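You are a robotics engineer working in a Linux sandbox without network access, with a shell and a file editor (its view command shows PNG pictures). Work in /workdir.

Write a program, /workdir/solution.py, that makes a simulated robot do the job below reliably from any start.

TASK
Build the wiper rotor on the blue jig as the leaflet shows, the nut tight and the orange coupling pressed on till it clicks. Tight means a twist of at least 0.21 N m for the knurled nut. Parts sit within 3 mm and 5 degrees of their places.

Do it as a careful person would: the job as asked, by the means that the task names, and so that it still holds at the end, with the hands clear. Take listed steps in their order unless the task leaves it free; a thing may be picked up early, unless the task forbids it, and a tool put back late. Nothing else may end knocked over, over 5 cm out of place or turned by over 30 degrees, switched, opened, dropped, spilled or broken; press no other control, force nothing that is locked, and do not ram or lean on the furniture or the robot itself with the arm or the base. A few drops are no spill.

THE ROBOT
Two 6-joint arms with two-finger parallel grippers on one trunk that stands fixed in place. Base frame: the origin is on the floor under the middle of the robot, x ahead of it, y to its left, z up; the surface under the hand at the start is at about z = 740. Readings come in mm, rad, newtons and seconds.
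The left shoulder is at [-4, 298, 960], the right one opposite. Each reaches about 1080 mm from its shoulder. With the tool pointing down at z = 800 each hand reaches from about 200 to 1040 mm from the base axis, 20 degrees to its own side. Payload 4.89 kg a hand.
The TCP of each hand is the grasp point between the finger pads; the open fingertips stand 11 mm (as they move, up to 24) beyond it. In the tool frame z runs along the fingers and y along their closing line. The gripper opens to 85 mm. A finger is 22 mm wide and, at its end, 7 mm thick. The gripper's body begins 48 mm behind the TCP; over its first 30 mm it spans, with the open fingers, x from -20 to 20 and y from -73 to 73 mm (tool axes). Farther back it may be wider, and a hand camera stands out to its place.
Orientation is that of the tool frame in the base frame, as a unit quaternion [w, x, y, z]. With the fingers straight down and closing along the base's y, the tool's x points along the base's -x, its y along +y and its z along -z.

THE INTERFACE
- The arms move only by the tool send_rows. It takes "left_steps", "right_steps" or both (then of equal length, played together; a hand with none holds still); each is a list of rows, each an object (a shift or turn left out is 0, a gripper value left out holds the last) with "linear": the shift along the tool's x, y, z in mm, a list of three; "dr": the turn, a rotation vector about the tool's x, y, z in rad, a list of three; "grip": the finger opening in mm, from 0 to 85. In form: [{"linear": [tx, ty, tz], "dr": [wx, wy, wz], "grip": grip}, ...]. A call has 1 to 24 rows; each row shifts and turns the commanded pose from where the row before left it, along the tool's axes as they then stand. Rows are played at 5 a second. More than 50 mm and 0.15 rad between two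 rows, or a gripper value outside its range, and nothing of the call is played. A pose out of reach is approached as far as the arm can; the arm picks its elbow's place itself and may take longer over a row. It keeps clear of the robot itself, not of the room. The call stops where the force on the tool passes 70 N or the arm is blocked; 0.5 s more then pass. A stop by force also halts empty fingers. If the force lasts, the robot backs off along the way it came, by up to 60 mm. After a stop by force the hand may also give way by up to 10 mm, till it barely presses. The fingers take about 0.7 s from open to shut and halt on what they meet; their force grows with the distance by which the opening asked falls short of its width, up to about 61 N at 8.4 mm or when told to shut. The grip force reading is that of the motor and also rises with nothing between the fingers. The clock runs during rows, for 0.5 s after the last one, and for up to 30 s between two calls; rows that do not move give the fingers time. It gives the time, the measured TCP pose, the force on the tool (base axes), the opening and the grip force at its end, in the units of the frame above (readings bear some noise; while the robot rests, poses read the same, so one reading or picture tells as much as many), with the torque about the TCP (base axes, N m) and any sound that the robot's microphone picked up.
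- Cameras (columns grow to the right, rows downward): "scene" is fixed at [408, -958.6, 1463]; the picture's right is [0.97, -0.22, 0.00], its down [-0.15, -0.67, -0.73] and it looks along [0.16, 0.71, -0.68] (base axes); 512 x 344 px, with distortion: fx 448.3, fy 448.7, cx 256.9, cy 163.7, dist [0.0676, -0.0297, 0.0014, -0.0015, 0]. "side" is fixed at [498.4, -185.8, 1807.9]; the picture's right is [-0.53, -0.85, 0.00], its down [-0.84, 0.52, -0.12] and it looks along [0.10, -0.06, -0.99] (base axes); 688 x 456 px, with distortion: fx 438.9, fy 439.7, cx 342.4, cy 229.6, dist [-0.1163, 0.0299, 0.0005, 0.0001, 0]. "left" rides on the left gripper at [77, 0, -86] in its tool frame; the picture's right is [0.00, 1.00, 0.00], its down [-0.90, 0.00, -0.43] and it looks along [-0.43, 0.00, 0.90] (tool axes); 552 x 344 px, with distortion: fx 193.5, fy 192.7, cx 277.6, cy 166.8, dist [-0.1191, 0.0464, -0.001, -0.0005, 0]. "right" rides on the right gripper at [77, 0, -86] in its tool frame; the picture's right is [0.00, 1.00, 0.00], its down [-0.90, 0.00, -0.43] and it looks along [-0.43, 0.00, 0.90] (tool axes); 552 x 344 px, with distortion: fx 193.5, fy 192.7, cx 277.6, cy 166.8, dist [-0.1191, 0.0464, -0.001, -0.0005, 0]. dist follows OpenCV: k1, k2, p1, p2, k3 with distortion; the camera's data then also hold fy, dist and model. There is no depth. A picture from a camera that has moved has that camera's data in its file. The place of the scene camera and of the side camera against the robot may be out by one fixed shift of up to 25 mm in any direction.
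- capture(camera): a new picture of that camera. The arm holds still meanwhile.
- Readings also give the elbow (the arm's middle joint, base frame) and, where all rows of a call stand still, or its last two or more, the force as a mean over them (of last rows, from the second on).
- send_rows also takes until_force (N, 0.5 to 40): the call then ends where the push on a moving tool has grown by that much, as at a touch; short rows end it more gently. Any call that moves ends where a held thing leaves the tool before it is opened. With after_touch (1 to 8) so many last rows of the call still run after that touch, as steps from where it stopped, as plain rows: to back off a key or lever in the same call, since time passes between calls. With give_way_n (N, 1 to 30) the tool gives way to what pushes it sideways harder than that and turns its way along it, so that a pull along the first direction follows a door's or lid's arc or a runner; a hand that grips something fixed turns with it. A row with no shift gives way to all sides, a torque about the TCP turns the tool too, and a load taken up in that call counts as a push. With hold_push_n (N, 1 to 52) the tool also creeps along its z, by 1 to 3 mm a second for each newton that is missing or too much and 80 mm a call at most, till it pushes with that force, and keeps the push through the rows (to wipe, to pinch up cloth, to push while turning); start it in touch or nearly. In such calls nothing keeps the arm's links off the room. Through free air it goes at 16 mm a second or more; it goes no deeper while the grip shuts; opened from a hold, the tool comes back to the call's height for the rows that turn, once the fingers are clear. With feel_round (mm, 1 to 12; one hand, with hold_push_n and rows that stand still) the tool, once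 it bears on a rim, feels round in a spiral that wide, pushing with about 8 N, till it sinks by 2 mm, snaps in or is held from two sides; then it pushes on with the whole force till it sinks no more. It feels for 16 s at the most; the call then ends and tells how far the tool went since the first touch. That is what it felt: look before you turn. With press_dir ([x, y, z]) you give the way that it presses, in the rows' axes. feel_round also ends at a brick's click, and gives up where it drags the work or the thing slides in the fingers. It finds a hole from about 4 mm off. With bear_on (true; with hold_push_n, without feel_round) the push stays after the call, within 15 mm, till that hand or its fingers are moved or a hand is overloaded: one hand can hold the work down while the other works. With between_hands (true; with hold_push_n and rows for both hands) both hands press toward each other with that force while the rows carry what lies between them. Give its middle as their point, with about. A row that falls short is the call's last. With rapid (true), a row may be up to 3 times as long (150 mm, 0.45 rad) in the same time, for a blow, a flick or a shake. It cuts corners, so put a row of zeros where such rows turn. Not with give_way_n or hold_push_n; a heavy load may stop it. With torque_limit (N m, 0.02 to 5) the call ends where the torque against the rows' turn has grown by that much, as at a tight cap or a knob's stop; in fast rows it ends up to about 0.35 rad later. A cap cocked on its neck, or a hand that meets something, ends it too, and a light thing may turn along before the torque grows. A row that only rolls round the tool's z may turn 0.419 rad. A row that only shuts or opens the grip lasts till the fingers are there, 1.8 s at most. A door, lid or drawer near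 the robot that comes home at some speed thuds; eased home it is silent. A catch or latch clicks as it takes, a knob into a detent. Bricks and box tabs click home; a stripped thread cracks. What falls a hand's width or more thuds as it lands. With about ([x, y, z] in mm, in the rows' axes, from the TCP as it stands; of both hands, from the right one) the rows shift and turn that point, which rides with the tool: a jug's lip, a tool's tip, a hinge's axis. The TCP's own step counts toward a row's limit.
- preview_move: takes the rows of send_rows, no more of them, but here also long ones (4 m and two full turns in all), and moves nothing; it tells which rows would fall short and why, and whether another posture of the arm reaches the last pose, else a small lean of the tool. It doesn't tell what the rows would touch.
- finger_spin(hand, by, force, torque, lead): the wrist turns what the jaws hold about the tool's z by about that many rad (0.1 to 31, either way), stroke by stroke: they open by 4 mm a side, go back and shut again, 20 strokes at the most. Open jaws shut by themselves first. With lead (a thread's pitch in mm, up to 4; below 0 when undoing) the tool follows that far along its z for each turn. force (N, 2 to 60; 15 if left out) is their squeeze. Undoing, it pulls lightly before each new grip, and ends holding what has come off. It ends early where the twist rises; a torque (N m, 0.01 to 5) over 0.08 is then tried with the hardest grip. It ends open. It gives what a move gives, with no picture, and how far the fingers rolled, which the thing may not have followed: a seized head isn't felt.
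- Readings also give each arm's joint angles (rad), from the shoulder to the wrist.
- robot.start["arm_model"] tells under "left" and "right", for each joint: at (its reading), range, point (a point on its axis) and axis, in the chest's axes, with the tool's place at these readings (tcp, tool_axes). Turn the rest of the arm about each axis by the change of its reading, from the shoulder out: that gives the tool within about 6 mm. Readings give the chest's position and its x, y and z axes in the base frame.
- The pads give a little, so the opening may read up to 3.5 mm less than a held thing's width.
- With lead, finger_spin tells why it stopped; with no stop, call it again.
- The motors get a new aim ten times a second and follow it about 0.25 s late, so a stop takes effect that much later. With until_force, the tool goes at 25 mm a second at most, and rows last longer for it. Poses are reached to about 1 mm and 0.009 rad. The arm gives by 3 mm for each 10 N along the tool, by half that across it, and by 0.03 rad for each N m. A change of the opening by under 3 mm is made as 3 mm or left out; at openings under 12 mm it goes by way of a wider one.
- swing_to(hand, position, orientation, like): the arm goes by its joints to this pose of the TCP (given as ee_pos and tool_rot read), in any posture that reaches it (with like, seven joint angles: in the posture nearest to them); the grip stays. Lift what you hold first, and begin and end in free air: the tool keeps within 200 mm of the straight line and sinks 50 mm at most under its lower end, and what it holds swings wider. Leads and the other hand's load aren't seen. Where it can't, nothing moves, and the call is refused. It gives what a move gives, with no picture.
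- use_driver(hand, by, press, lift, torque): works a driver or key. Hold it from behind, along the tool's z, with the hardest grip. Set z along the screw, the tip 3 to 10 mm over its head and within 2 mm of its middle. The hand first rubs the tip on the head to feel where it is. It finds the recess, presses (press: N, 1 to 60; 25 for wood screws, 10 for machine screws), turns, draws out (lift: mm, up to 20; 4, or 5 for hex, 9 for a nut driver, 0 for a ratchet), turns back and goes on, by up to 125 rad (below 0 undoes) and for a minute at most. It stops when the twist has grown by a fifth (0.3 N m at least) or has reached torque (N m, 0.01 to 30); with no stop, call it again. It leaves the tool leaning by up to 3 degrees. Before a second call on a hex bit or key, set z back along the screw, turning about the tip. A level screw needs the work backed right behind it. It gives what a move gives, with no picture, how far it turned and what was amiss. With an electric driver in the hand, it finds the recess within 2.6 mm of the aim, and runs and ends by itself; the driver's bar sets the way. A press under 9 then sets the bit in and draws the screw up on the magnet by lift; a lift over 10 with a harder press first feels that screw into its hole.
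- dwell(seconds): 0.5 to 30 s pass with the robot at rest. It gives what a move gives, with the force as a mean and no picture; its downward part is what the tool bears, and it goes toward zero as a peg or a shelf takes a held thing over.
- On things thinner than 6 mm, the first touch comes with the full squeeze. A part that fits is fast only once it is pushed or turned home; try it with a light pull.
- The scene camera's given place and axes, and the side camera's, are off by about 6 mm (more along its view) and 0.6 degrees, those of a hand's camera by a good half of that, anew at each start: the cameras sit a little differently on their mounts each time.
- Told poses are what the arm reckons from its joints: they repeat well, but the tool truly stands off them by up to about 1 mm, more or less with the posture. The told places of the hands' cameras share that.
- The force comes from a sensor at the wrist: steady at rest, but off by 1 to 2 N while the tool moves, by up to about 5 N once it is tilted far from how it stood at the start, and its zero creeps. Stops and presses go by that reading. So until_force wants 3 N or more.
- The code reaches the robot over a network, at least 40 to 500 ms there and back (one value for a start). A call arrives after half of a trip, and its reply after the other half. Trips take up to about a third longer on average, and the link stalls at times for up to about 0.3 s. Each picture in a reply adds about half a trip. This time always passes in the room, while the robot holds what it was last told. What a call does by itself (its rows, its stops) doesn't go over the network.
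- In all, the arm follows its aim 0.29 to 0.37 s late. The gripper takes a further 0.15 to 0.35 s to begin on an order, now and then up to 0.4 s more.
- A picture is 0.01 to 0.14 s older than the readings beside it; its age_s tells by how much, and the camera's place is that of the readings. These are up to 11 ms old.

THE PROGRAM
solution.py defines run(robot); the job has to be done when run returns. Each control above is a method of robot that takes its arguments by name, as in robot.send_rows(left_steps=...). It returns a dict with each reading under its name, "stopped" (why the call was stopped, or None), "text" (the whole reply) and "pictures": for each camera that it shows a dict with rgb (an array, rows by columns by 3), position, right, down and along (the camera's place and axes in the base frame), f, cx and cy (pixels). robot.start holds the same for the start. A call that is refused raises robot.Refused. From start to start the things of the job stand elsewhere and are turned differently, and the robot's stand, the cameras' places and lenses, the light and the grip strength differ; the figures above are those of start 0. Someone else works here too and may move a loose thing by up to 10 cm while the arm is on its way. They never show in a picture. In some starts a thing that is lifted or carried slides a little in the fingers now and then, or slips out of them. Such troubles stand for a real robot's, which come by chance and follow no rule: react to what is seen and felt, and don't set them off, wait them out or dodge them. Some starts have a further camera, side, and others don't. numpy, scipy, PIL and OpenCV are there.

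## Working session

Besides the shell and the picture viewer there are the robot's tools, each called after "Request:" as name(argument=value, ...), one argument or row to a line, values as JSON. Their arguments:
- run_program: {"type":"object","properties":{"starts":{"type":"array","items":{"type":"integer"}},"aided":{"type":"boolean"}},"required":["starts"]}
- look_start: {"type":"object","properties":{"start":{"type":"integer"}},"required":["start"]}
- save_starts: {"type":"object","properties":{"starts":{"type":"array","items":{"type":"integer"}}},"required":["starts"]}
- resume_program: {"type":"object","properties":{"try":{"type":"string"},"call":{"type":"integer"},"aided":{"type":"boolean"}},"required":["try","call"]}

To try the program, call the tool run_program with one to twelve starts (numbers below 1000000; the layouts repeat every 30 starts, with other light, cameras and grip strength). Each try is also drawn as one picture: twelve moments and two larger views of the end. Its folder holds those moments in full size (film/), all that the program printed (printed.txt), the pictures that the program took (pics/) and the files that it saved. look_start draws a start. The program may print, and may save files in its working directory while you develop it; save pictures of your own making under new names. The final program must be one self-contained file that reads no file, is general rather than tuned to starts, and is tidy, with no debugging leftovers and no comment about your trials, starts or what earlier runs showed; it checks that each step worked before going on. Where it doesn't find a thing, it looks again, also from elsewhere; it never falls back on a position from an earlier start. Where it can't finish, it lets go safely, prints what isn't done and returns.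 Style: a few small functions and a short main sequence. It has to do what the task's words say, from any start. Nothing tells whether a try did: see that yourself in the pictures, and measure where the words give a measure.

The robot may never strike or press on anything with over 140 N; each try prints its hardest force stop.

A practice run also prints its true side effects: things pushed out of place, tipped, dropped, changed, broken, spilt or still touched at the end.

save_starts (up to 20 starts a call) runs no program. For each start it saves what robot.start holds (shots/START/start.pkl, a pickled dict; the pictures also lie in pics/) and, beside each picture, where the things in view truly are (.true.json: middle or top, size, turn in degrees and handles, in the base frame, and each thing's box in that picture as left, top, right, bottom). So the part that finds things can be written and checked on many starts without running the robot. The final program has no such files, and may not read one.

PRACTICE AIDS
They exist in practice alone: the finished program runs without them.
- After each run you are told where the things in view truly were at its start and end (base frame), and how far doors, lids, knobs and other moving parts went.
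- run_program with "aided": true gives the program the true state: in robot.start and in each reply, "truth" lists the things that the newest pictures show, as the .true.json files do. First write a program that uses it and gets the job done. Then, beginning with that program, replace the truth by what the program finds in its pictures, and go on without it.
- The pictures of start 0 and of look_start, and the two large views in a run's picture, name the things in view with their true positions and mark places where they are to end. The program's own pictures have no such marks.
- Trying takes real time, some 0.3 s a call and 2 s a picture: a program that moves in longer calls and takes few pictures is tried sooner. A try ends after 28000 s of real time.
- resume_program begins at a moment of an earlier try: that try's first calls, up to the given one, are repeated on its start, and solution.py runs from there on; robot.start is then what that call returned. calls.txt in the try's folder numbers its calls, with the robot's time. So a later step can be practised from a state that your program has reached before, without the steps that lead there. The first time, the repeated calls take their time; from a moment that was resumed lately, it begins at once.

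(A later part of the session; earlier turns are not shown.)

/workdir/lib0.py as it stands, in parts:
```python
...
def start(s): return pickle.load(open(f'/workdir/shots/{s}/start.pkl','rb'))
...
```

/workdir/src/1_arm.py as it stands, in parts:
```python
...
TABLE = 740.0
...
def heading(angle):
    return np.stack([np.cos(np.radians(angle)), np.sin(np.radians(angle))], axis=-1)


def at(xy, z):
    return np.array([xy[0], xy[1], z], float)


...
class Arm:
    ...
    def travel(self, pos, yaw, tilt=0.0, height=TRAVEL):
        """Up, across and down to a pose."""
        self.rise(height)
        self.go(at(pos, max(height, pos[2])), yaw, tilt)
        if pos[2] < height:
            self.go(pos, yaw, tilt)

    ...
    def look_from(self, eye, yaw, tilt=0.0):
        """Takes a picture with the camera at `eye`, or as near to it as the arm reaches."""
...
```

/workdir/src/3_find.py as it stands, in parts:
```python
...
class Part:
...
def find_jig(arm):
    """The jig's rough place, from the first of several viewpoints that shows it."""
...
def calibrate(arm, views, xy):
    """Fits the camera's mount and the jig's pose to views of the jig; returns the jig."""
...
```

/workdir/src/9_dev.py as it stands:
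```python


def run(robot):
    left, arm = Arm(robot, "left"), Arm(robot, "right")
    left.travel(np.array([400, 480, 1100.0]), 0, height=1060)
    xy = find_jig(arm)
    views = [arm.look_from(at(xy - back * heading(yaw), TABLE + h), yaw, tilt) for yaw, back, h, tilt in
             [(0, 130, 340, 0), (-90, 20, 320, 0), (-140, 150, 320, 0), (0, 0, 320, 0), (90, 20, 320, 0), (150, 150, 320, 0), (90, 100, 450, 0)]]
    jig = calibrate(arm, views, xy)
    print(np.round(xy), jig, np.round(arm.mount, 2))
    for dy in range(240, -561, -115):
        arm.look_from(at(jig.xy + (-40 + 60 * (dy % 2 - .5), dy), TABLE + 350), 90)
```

```bash
cd /workdir && ls && cat build.sh && cat src/1_arm.py && cat src/2_view.py
```

```text
ba1.py
base.py
body.py
build.sh
cal11.npy
lib0.py
m2.py
m3.py
meas.py
pics
runs
shots
solution.py
src
start0
v
#!/bin/sh
cd /workdir; cat src/[1-8]_*.py ${1:-src/9_dev.py} > solution.py
"""Builds the wiper rotor on the blue jig.  Lengths are mm in the base frame, angles degrees."""
from dataclasses import dataclass

import cv2
import numpy as np
from scipy.ndimage import gaussian_filter1d
from scipy.optimize import least_squares
from scipy.spatial.transform import Rotation

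TABLE = 740.0
JIG_TOP = TABLE + 10
TRAVEL = TABLE + 245            # TCP height at which a held small part clears the rotor
CAMERA = np.array([77.0, 0.0, -86.0])
UP = np.array([0.0, 0.0, 1.0])


class Trouble(Exception):
    """A step did not work as it should."""


def heading(angle):
    return np.stack([np.cos(np.radians(angle)), np.sin(np.radians(angle))], axis=-1)


def at(xy, z):
    return np.array([xy[0], xy[1], z], float)


def about_z(angle):
    return Rotation.from_euler("z", angle, degrees=True).as_matrix()


def tool_axes(yaw, tilt=0.0):
    """Fingers down with the camera looking toward `yaw`; `tilt` leans the fingers that way too."""
    return about_z(yaw) @ Rotation.from_euler("y", 180 - tilt, degrees=True).as_matrix()


# ---------------------------------------------------------------- arms

class Arm:
    def __init__(self, robot, side):
        self.robot, self.side = robot, side
        self.base = np.array(robot.start["arm_model"][side]["point"][0]) + robot.start["chest position"]
        self.mount = np.zeros(6)    # correction of the camera's told pose
        self.read(robot.start)

    def read(self, reply):
        w, x, y, z = reply[self.side + "_tool_rot"]
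        self.reply = reply
        self.pos = self.aim = np.array(reply[self.side + "_ee_pos"], float)
        self.axes = self.aim_axes = Rotation.from_quat([x, y, z, w]).as_matrix()
        self.width = reply[self.side + "_grip_width"]
        self.force = np.array(reply[self.side + "_ft_force"], float)
        yaw = np.degrees(np.arctan2(-self.axes[0, 1], self.axes[1, 1]))
        self.yaw = self.unwound(self.pos, yaw)
        self.tilt = np.degrees(np.arctan2(self.axes[:2, 2] @ heading(yaw), -self.axes[2, 2]))
        return reply

    def bearing(self, pos):
        """Direction of the arm's plane when the wrist is over `pos`."""
        d = np.asarray(pos)[:2] - self.base[:2]
        offset = np.arcsin(min(134 / np.hypot(*d), 1)) * (1 if self.side == "left" else -1)
        return np.degrees(np.arctan2(d[1], d[0]) + offset)

    def unwound(self, pos, yaw):
        """The turn of `yaw` that lies within the wrist's range at `pos`."""
        bearing = self.bearing(pos)
        return bearing + (yaw - bearing + 180) % 360 - 180

    def reaches(self, pos, yaw, tilt=0.0):
        fingers = tool_axes(yaw, tilt)[:, 2]
        wrist = pos - 242 * fingers
        bearing = self.bearing(wrist)
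        lean = np.arctan2(fingers[:2] @ heading(bearing), -fingers[2])
        out = (wrist - self.base)[:2] @ heading(bearing) - 100 * np.cos(lean)
        stretch = np.hypot(out, wrist[2] - self.base[2] - 100 * np.sin(lean))
        return 190 < stretch < 803 and abs((yaw - bearing + 180) % 360 - 180) < 160

    def send(self, rows, **options):
        return self.read(self.robot.send_rows(**{self.side + "_steps": rows}, **options))

    def rows_to(self, pos, yaw, tilt, step):
        turn = abs(yaw - self.yaw) + abs(tilt - self.tilt)
        count = int(max(np.linalg.norm(pos - self.aim) / step, turn / 7.5)) + 1
        rows, axes = [], self.aim_axes
        for s in np.arange(1, count + 1) / count:
            then = tool_axes(self.yaw + s * (yaw - self.yaw), self.tilt + s * (tilt - self.tilt))
            rows.append({"linear": (axes.T @ (pos - self.aim) / count).tolist(),
                         "dr": Rotation.from_matrix(axes.T @ then).as_rotvec().tolist()})
            axes = then
        return rows

    def move(self, pos, yaw=None, tilt=None, step=45.0, **options):
        """Goes straight to a pose; returns why the move was stopped, or None."""
        pos = np.asarray(pos, float)
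        yaw = self.yaw if yaw is None else self.unwound(pos, yaw)
        tilt = self.tilt if tilt is None else tilt
        rows = self.rows_to(pos, yaw, tilt, step)
        for first in range(0, len(rows), 24):
            if self.send(rows[first:first + 24], **options)["stopped"]:
                return self.reply["stopped"]
        if np.linalg.norm(self.pos - pos) < 3:
            lag = Rotation.from_matrix(self.axes.T @ tool_axes(yaw, tilt)).as_rotvec()
            self.aim = (self.pos + pos) / 2
            self.aim_axes = self.axes @ Rotation.from_rotvec(lag / 2).as_matrix()
            self.yaw, self.tilt = yaw, tilt
        return None

    def go(self, pos, yaw=None, tilt=None, step=45.0):
        """A move through free air."""
        why = self.move(pos, yaw, tilt, step)
        if why or np.linalg.norm(self.pos - pos) > 6:
            raise Trouble(why or "the hand did not get to its place")

    def rise(self, z=TRAVEL):
        if self.pos[2] < z - 2:
            self.go(at(self.aim, z))

    def travel(self, pos, yaw, tilt=0.0, height=TRAVEL):
        """Up, across and down to a pose."""
        self.rise(height)
        self.go(at(pos, max(height, pos[2])), yaw, tilt)
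        if pos[2] < height:
            self.go(pos, yaw, tilt)

    def feel(self, pos, force=6.0):
        """Moves slowly toward `pos`; tells whether something was touched on the way."""
        return self.move(pos, step=4.5, until_force=force) is not None

    def grip(self, width):
        kept = self.aim, self.aim_axes, self.yaw, self.tilt
        self.send([{"grip": float(width)}, {}, {}])
        self.aim, self.aim_axes, self.yaw, self.tilt = kept

    def look(self):
        return View(self.robot.capture(camera=self.side)["pictures"][self.side], self.mount)

    def look_from(self, eye, yaw, tilt=0.0):
        """Takes a picture with the camera at `eye`, or as near to it as the arm reaches."""
        pos = eye - tool_axes(yaw, tilt) @ CAMERA
        inward = at(self.base - pos, 0)
        for _ in range(40):
            if self.reaches(pos, yaw, tilt):
                break
            pos = pos + inward * (0.015 if np.linalg.norm(inward) > 500 else -0.03)
        self.rise()
        self.go(pos, yaw, tilt)
        return self.look()


# ---------------------------------------------------------------- pictures

# Weights on (log brightness, log red/green, log blue/green), all taken against the table's colour.
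WHITE = np.array([1.0, 0.0, 0.0])
BRASS = np.array([0.0, -0.7, -1.0])
ORANGE = np.array([0.0, 1.0, 0.5])
BLUE = np.array([0.0, -1.0, 1.0])
ANY = np.array([1.0, 3.0, 1.5])     # scales for an edge of unknown contrast


class View:
    """A hand camera's picture with the camera's corrected pose."""

    def __init__(self, picture, mount):
        self.picture = picture
        told = np.column_stack([picture["right"], picture["down"], picture["along"]])
        self.told_axes = Rotation.from_matrix(told).as_matrix()
        self.remount(mount)
        log = np.log(picture["rgb"].astype(np.float32) + 6)
        colour = np.dstack([log.mean(axis=2), log[..., 0] - log[..., 1], log[..., 2] - log[..., 1]])
        rows = len(colour)
        self.colour = colour - np.median(colour[rows // 8:rows // 2].reshape(-1, 3), axis=0)
        hand = (self.colour[..., 0] < -0.9).astype(np.uint8)
        hand[:int(0.56 * rows)] = 0
        hand = cv2.dilate(hand, np.ones((13, 13), np.uint8))
        self.masked = np.where(hand[..., None] > 0, np.float32(np.nan), self.colour)

    def remount(self, mount):
        self.eye = np.array(self.picture["position"]) + self.told_axes @ mount[:3]
        self.axes = self.told_axes @ Rotation.from_rotvec(np.radians(mount[3:])).as_matrix()

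    def pixels(self, points):
        p = self.picture
        x, y, z = np.moveaxis(((points - self.eye) @ self.axes).astype(np.float32), -1, 0)
        x, y = (np.clip(c / np.maximum(z, 1e-3), -3, 3) for c in (x, y))
        k1, k2, p1, p2, k3 = (float(k) for k in p["dist"])
        r2 = x * x + y * y
        radial = 1 + r2 * (k1 + r2 * (k2 + r2 * k3))
        return (p["f"] * (x * radial + 2 * p1 * x * y + p2 * (r2 + 2 * x * x)) + p["cx"],
                p["fy"] * (y * radial + p1 * (r2 + 2 * y * y) + 2 * p2 * x * y) + p["cy"])

    def sample(self, points, masked=True):
        """Colours seen at a 2-D array of points; NaN outside the picture and on the hand."""
        u, v = (c.astype(np.float32) for c in self.pixels(points))
        return cv2.remap(self.masked if masked else self.colour, u, v, cv2.INTER_CUBIC,
                         borderValue=(np.nan,) * 3)


class Plan:
    """The views' common top view of a level rectangle: what lies at height z is sharp in it."""

    def __init__(self, views, low, high, z, scale):
        self.low, self.scale = np.asarray(low, float), scale
        x, y = np.meshgrid(*(np.arange(a, b, scale) for a, b in zip(low, high)), indexing="ij")
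        points = np.dstack([x, y, np.full_like(x, z)])
        layers = [view.sample(points) for view in views]
        for view, layer in zip(views, layers):
            layer[np.hypot(x - view.eye[0], y - view.eye[1]) > 1.5 * (view.eye[2] - z)] = np.nan
        layers = np.sort(layers, axis=0)
        count = np.isfinite(layers).sum(axis=0, keepdims=True)
        middle = [np.take_along_axis(layers, np.maximum(count - k, 0) // 2, 0)[0] for k in (0, 1)]
        self.colour = (middle[0] + middle[1]) / 2

    def place(self, index):
        return self.low + self.scale * np.asarray(index)

    def blobs(self, tint, level):
        """Patches of one tint: (middle, area, long and short width, direction of the long one)."""
        mask = (np.nan_to_num(self.colour) @ tint > level).astype(np.uint8)
        mask = cv2.morphologyEx(mask, cv2.MORPH_CLOSE, np.ones((3, 3), np.uint8))
        found = []
        for outline in cv2.findContours(mask, cv2.RETR_EXTERNAL, cv2.CHAIN_APPROX_NONE)[0]:
            hull = cv2.convexHull(outline[:, 0, ::-1].copy())
            middle, sides, angle = cv2.minAreaRect(hull)
            sides = (np.array(sides) + 1) * self.scale
            found.append((self.place(middle), cv2.contourArea(hull) * self.scale ** 2,
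                          sides.max(), sides.min(), angle + 90 * sides.argmax()))
        return found

    def edge_field(self, tint):
        """Edge directions as complex numbers up to length 1; doubled angles where the sign is unknown."""
        image = cv2.GaussianBlur(self.colour, (5, 5), 1.0 / self.scale)
        slope = [-np.nan_to_num(np.gradient(image, self.scale, axis=k)) for k in (0, 1)]
        slope = slope[0] + 1j * slope[1]
        if tint is None:
            slope = slope * ANY
            return (slope ** 2).sum(axis=2) / ((abs(slope) ** 2).sum(axis=2) + 0.025 ** 2)
        slope = slope @ tint
        return slope / np.hypot(abs(slope), 0.03)

    def match(self, field, edges, yaw=0.0):
        """How well a set of edges fits at each place of the plan, from -1 to 1."""
        points, normals = edges.placed((0, 0), yaw)
        reach = int(abs(points[:, :2]).max() / self.scale) + 2
        kernel = np.zeros((2 * reach + 1,) * 2, complex)
        normals = (normals[:, 0] + 1j * normals[:, 1]) ** (2 if edges.tint is None else 1)
        np.add.at(kernel, tuple(np.round(points[:, :2] / self.scale).astype(int).T + reach), normals / len(points))
        return sum(cv2.filter2D(f(field).astype(np.float32), -1, f(kernel).astype(np.float32),
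                                borderType=cv2.BORDER_CONSTANT) for f in (np.real, np.imag))

    def peaks(self, score, level, apart):
        """Indices of the local maxima above `level`, best first."""
        size = 2 * int(apart / self.scale) + 1
        tops = np.argwhere((score >= cv2.dilate(score, np.ones((size, size), np.uint8))) & (score > level))
        return sorted(map(tuple, tops), key=lambda index: -score[index])


@dataclass
class Edges:
    """Level edges of a part about its axis, heights above its foot.  `tint` falls along the normals."""
    points: np.ndarray
    normals: np.ndarray
    tint: np.ndarray = None
    wall: float = 0.0       # where a wall of the same tint faces the camera, the edge lies this much lower

    def placed(self, xy, yaw, foot=0.0):
        turn = about_z(yaw)
        return self.points @ turn.T + at(xy, foot), self.normals @ turn.T

    def trace(self, view, xy, yaw, foot, span, masked=True):
        """Looks across each edge point for the edge: (points, normals, offsets, NaN where there is none)."""
        points, normals = self.placed(xy, yaw, foot)
        points[((view.eye - points) * normals).sum(axis=1) > 0, 2] -= self.wall
        pixel = np.linalg.norm(view.eye - points.mean(axis=0)) / view.picture["f"]
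        steps = np.arange(-span - 2 * pixel, span + 2 * pixel, pixel / 8)
        seen = view.sample(points[:, None] + normals[:, None] * steps[:, None], masked)
        shown = np.isfinite(seen).all(axis=(1, 2))
        slope = -8 * gaussian_filter1d(seen[shown], 5, axis=1, order=1)
        slope = np.linalg.norm(slope * ANY, axis=2) if self.tint is None else slope @ self.tint
        slope, steps = slope[:, 15:-15], steps[15:-15]
        best = slope.argmax(axis=1)
        clear = (best > 0) & (best < len(steps) - 1) & (slope.max(axis=1) > 0.025)
        return points[shown], normals[shown], np.where(clear, steps[best], np.nan)


def rim(radius, height, tint=None, wall=0.0, centres=((0, 0),)):
    """Circles; a negative radius stands for a hole's rim."""
    around = np.pad(heading(np.linspace(0, 360, int(np.clip(5 * abs(radius), 20, 120)), endpoint=False)), ((0, 0), (0, 1)))
    points = np.vstack([around * abs(radius) + at(centre, height) for centre in centres])
    return Edges(points, np.tile(around * np.sign(radius), (len(centres), 1)), tint, wall)


def star(height):
    """The outline that the shaft's foot and the top spider share."""
    sides = [((x, 11 * s), (0, s)) for x in np.arange(22, 48, 2.5) for s in (-1, 1)]
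    end = [((48, 0) + 11 * n, n) for n in heading(np.arange(-90, 91, 15))]
    hub = [(21 * n, n) for n in heading(np.arange(40, 81, 8))]
    arm = [(at(p, height), at(n, 0)) for p, n in sides + end + hub]
    return Edges(*(np.vstack([np.array(c) @ about_z(a).T for a in ARMS]) for c in zip(*arm)))


def fit(shape, views, xy, yaw=0.0, foot=TABLE, spans=(4, 2, 1.5), masked=True):
    """Pulls a shape onto the edges in the views: (xy, yaw, share of its edges that agree)."""
    xy, share = np.array(xy, float), 0.0
    for span in spans:
        traced = [edges.trace(view, xy, yaw, foot, span, masked) for view in views for edges in shape]
        points, normals, offsets = (np.concatenate(c) for c in zip(*traced))
        good = np.isfinite(offsets)
        if good.sum() < 12:
            return xy, yaw, 0.0
        arm, n = points[good, :2] - xy, normals[good, :2]
        effect = np.column_stack([n, np.radians(arm[:, 0] * n[:, 1] - arm[:, 1] * n[:, 0])])
        weights = np.ones(len(n))
        for _ in range(12):
            change = np.linalg.solve(effect.T * weights @ effect + 1e-3 * np.eye(3), effect.T * weights @ offsets[good])
            miss = offsets[good] - effect @ change
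            weights = 1 / (1 + (miss / (0.25 * span)) ** 2)
        xy, yaw = xy + change[:2], yaw + change[2]
        share = (abs(miss) < 0.8).sum() / max(len(offsets), sum(len(e.points) for e in shape) * 0.6)
    return xy, yaw, share


# ---------------------------------------------------------------- the parts

ARMS = (0, 120, 240)
SOCKETS = 48 * heading(ARMS)
JIG = [rim(82, 10, BLUE, wall=10), rim(5.2, 13, WHITE, centres=72 * heading((60, 180, 300)))]


@dataclass
class Kind:
    shape: list
    radius: float
    height: float
    width: float        # between the fingers
    hang: float         # from the TCP down to the part's foot


KINDS = {
    "shaft": Kind([star(8)], 60, 184, 11.6, 159),
    "rod": Kind([], 4, 134, 8, 132),
    "bush": Kind([rim(9, 12, BRASS, wall=12), rim(-4.6, 12, WHITE)], 9, 12, 17.8, 26.5),
    "roller": Kind([rim(12, 32, WHITE), rim(-4.6, 32, WHITE)], 12, 32, 23.7, 42),
    "spider": Kind([star(7.5), rim(-7, 18, WHITE), rim(-4.4, 7.5, centres=SOCKETS)], 60, 18, 30, 33.5),
    "disc": Kind([rim(49.4, 2), rim(-7, 13, WHITE)], 50, 13, 28, 29),
    "nut": Kind([rim(15.7, 12, BRASS, wall=12), rim(-7, 12, WHITE)], 16, 12, 32, 25.5),
    "coupling": Kind([rim(13, 19.5, ORANGE, wall=19.5)], 13, 27, 25.7, 29),
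}
```

```bash
cd /workdir && cat src/3_find.py src/9_dev.py lib0.py && ls runs runs/007* | head -80
```

```text
@dataclass(eq=False)
class Part:
    name: str
    xy: np.ndarray
    yaw: float = 0.0
    score: float = 0.0


def find_jig(arm):
    """The jig's rough place, from the first of several viewpoints that shows it."""
    for eye in [(540, -250), (680, -250), (400, -250), (540, -550), (540, 0), (680, -550)]:
        view = arm.look_from(at(eye, TABLE + 420), 0)
        plan = Plan([view], (250, -900), (1150, 400), JIG_TOP - 3, 2.0)
        for xy, area, long, short, _ in plan.blobs(BLUE, 0.22):
            if 145 < short and long < 190 and area < 0.87 * long * short:
                return xy
    raise Trouble("the blue jig was not found")


def calibrate(arm, views, xy):
    """Fits the camera's mount and the jig's pose to views of the jig; returns the jig."""
    def misses(guess, sightings):
        found = [guess[:6] / (30, 30, 30, 3, 3, 3)]
        for view, rays, points, normals in sightings:
            view.remount(guess[:6])
            rays, turn = rays @ view.axes.T, about_z(guess[8])
            points, normals = points @ turn.T + at(guess[6:], 0), normals @ turn.T
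            hits = view.eye + rays * ((points[:, 2] - view.eye[2]) / rays[:, 2])[:, None]
            found.append(((hits - points) * normals).sum(axis=1))
        return np.concatenate(found)

    guess = np.concatenate([arm.mount, xy, [0.0]])
    for shape, span in [(JIG[:1], 14), (JIG[:1], 6), (JIG, 4), (JIG, 2.5), (JIG, 2)]:
        sightings, turn = [], about_z(guess[8])
        for view in views:
            view.remount(guess[:6])
            for edges in shape:
                points, normals, offsets = edges.trace(view, guess[6:8], guess[8], TABLE, span)
                good = np.isfinite(offsets)
                rays = (points + normals * offsets[:, None] - view.eye) @ view.axes
                sightings.append((view, rays[good], (points[good] - at(guess[6:], 0)) @ turn, normals[good] @ turn))
        result = least_squares(misses, guess, args=(sightings,), loss="soft_l1", f_scale=span / 8)
        guess = result.x
    if len(result.fun) < 200 or np.median(abs(result.fun)) > 0.8:
        raise Trouble("the camera could not be calibrated on the jig")
    arm.mount = guess[:6]
    for view in views:
        view.remount(arm.mount)
    return Part("jig", guess[6:8], guess[8], np.median(abs(result.fun)))


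def find_large(views, low, high):
    """Shaft, spider and disc within a rectangle."""
    plan = Plan(views, low, high, TABLE + 8, 1.5)
    field, yaws = plan.edge_field(None), np.arange(0, 120, 5)
    scores = np.array([plan.match(field, star(8), yaw) for yaw in yaws])
    found = []
    for index in plan.peaks(scores.max(axis=0), 0.3, 45)[:4]:
        xy, yaw, _ = fit(KINDS["shaft"].shape, views, plan.place(index), yaws[scores[:, *index].argmax()])
        bore = fit(KINDS["spider"].shape[1:2], views, xy, spans=(2,))[2]
        found.append(Part("spider" if bore > 0.5 else "shaft", xy, yaw, scores[:, *index].max()))
        found[-1].bore = bore
    plan = Plan(views, low, high, TABLE + 2, 1.5)
    score = plan.match(plan.edge_field(None), KINDS["disc"].shape[0])
    return found + [Part("disc", plan.place(index), 0, score[index]) for index in plan.peaks(score, 0.3, 45)[:2]]


def find_small(views, low, high, scale=1.5):
    """Rollers, bushes, the nut and the coupling within a rectangle."""
    plan = Plan(views, low, high, TABLE + 32, scale)
    field = plan.edge_field(WHITE)
    score = np.minimum(*(plan.match(field, edges) for edges in KINDS["roller"].shape))
    found = [Part("roller", plan.place(index), 0, score[index]) for index in plan.peaks(score, 0.4, 15)]
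    plan = Plan(views, low, high, TABLE + 7, scale)
    for xy, area, long, short, _ in plan.blobs(BRASS, 0.2):
        if 12 < short and long < 48:
            found.append(Part("nut" if short > 27 else "bush", xy, 0, (round(long), round(short))))
    for xy, area, long, short, _ in plan.blobs(ORANGE, 0.25):
        if 18 < short and long < 55:
            found.append(Part("coupling", xy, 0, (round(long), round(short))))
    return found


def run(robot):
    left, arm = Arm(robot, "left"), Arm(robot, "right")
    left.travel(np.array([400, 480, 1100.0]), 0, height=1060)
    xy = find_jig(arm)
    views = [arm.look_from(at(xy - back * heading(yaw), TABLE + h), yaw, tilt) for yaw, back, h, tilt in
             [(0, 130, 340, 0), (-90, 20, 320, 0), (-140, 150, 320, 0), (0, 0, 320, 0), (90, 20, 320, 0), (150, 150, 320, 0), (90, 100, 450, 0)]]
    jig = calibrate(arm, views, xy)
    print(np.round(xy), jig, np.round(arm.mount, 2))
    for dy in range(240, -561, -115):
        arm.look_from(at(jig.xy + (-40 + 60 * (dy % 2 - .5), dy), TABLE + 350), 90)
import numpy as np, cv2, pickle, json, glob
def proj(p,X):
    X=np.asarray(X,float)-np.array(p['position'])
    z=X@np.array(p['along']); x=X@np.array(p['right'])/z; y=X@np.array(p['down'])/z
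    k1,k2,p1,p2,k3=p['dist']; r2=x*x+y*y; d=1+k1*r2+k2*r2*r2+k3*r2**3
    return np.stack([p['f']*(x*d+2*p1*x*y+p2*(r2+2*x*x))+p['cx'],p['fy']*(y*d+p1*(r2+2*y*y)+2*p2*x*y)+p['cy']],-1)
def ortho(p,x0,x1,y0,y1,z,res):
    xs=np.arange(x1,x0,-res); ys=np.arange(y1,y0,-res)
    X,Y=np.meshgrid(xs,ys,indexing='ij')
    uv=proj(p,np.stack([X,Y,np.full_like(X,z)],-1)).astype(np.float32)
    return cv2.remap(p['rgb'],uv[...,0],uv[...,1],cv2.INTER_CUBIC)
def start(s): return pickle.load(open(f'/workdir/shots/{s}/start.pkl','rb'))
def truth(s):
    T={}
    for f in glob.glob(f'/workdir/shots/{s}/pics/*.true.json'):
        for t in json.load(open(f))['things']: T[(t['name'],tuple(t['centre']))]=t
    return list(T.values())
def loadpic(path):
    p=json.load(open(path.replace('.png','.json'))); p['rgb']=cv2.imread(path)[...,::-1].copy()
    for k in ['position','right','down','along','dist']: p[k]=np.array(p[k],float)
    return p
def ray(p,uv):
    K=np.array([[p['f'],0,p['cx']],[0,p['fy'],p['cy']],[0,0,1]])
    x,y=cv2.undistortPointsIter(np.array(uv,float).reshape(1,1,2),K,np.array(p['dist']),None,None,(3,50,1e-8)).ravel()
    d=x*p['right']+y*p['down']+p['along']; return d/np.linalg.norm(d)
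def tri(obs):
    A=np.zeros((3,3)); b=np.zeros(3)
    for p,uv in obs:
        d=ray(p,uv); M=np.eye(3)-np.outer(d,d); A+=M; b+=M@p['position']
    return np.linalg.solve(A,b)
def zoom(p,X,half,n=400,gain=True):
    X=np.array(X,float); a=X-p['position']; a/=np.linalg.norm(a)
    up=p['down'] if abs(a[2])>0.95 else np.array([0,0,1.])
    r=np.cross(a,up); r/=np.linalg.norm(r); d=np.cross(a,r)
    g=np.linspace(-half,half,n); U,V=np.meshgrid(g,g)
    uv=proj(p,X+U[...,None]*r+V[...,None]*d).astype(np.float32)
    im=cv2.remap(p['rgb'],uv[...,0],uv[...,1],cv2.INTER_LANCZOS4).astype(np.float32)
    if gain: im=im*min(2.0,245/np.percentile(im,99.5))
    return np.clip(im,0,255).astype(np.uint8)[...,::-1].copy()
def sheet(ims,cols,name='v/a.png'):
    ims=list(ims); h=max(i.shape[0] for i in ims); w=max(i.shape[1] for i in ims)
    ims=[cv2.copyMakeBorder(i,0,h-i.shape[0],0,w-i.shape[1],0) for i in ims]
    while len(ims)%cols: ims.append(ims[0]*0)
    cv2.imwrite(name,np.vstack([np.hstack(ims[i:i+cols]) for i in range(0,len(ims),cols)]))
def pics(run,cam='right'):
    d=glob.glob(f'/workdir/runs/{run:03d}_*')[0]
    return [loadpic(f) for f in sorted(glob.glob(f'{d}/pics/*{cam}.png'))[1:]]
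runs:
003_start11
004_start11
005_start11
006_start11
007_start11
008_start11
009_start11
010_start11
011_start11
012_start11
013_start9

runs/007_start11:
calls.txt
film
film.png
pics
printed.txt
solution.py
```

```bash
cd /workdir; cat runs/013_start9/printed.txt | tail -30; cat ba1.py; cat m3.py
```

```text
A [ 519.6 -199.1 1060.5] F [-0.3 -0.6 -0.2] T [0.12, -0.05, 0.02] w 36.4 0.0 t 5.2  
A [ 520.  -200.  1060.7] F [-0.1 -0.1 -0.2] T [0.03, 0.0, 0.01] w 36.4 0.1 t 12.3  
A [ 520.1 -200.  1060.3] F [-0.3  0.4  0.1] T [-0.02, -0.04, -0.01] w 36.4 0.1 t 18.0  
from meas import *
P=pics(7)
F=[[565,-300,750,80]]+[[565+70*np.cos(a),-300+70*np.sin(a),753,5.4] for a in np.radians([60,180,-60])]
F+=[[x,y,772,12] for x,y in [(360,-311),(615,-525),(358,-408),(446,-536),(499,-577),(572,-395),(719,-464)]]
F=np.array(F,float); d=np.zeros(6)
for it,s in enumerate([8,5,3,2,1.5,1.5]):
    E=[(i,k,edges(corr(p,d),f[:3],f[3],s if k==0 else min(s,4)*(1 if k<4 else 1))) for i,p in enumerate(P) for k,f in enumerate(F if it>1 else F[:4])]
    E=[e for e in E if len(e[2])>(25 if e[1]==0 else 60)]
    def res(x,split=False):
        Q=[corr(p,x[:6]) for p in P]; G=x[6:].reshape(-1,4); out=[]
        for i,k,e in E:
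            out.append((np.linalg.norm(onplane(Q[i],e,G[k,2])[:,:2]-G[k,:2],axis=1)-G[k,3])*150/np.linalg.norm(Q[i]['position']-G[k,:3]))
        return out if split else np.concatenate(out+[(x[6:]-F.ravel())*.05])
    o=least_squares(res,np.r_[d,F.ravel()],loss='cauchy',f_scale=.3,x_scale=np.r_[1,1,1,.005,.005,.005,np.ones(F.size)],max_nfev=30)
    d=o.x[:6]; F=o.x[6:].reshape(-1,4); print(np.round(d[:3],2),np.round(np.degrees(d[3:]),3),np.median(abs(o.fun)))
np.set_printoptions(suppress=True)
print(np.round(F,2)); np.save('cal11.npy',d)
for p in P: print(circ([corr(p,d)],F[0,:3],F[0,3],1.5,fixz=True))
from m2 import *
for a in [36,156,276]:
    c=[416.3+48*np.cos(np.radians(a)),7.7+48*np.sin(np.radians(a)),755]
    print(np.round(c,1),circ([P[i] for i in (14,15,18,19)],c,4.5,1.5),circ([P[i] for i in (14,15,18,19)],c,8,1.5))
c=(416.3,7.7)
s=(416.3+48*np.cos(np.radians(276)),7.7+48*np.sin(np.radians(276)))
ims=[side(P[16],c,860,930,15,.1),side(P[17],c,860,930,15,.1),side(P[18],c,820,890,15,.1),side(P[19],c,820,890,15,.1),side(P[18],s,720,790,15,.1),side(P[19],s,720,790,15,.1)]
sheet(ims,6)
```

View /workdir/start0/pics/000_side.png

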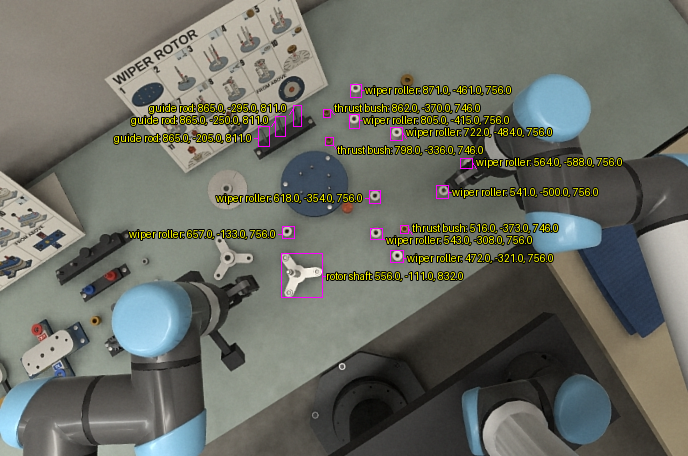

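```bash
cd /workdir && cat > src/9_dev.py <<'EOF'


def run(robot):
    left, arm = Arm(robot, "left"), Arm(robot, "right")
    left.travel(np.array([400, 480, 1100.0]), 0, height=1060)
    xy = find_jig(arm)
    views = [arm.look_from(at(xy - back * heading(yaw), TABLE + h), yaw, tilt) for yaw, back, h, tilt in
             [(0, 130, 340, 0), (-90, 20, 320, 0), (-140, 150, 320, 0), (0, 0, 320, 0), (90, 20, 320, 0), (150, 150, 320, 0), (90, 100, 450, 0)]]
    try:
        jig = calibrate(arm, views, xy)
    except Trouble as e:
        print(e); jig = Part("jig", xy)
    print(np.round(xy), jig, np.round(arm.mount, 2))
    for dy in range(240, -561, -115):
        arm.look_from(at(jig.xy + (-40 + 60 * (dy % 2 - .5), dy), TABLE + 350), 90)
    print(robot.start["time"], arm.reply["time"])
EOF
./build.sh; python3 -c "import solution"
```

```text
(no output)
```

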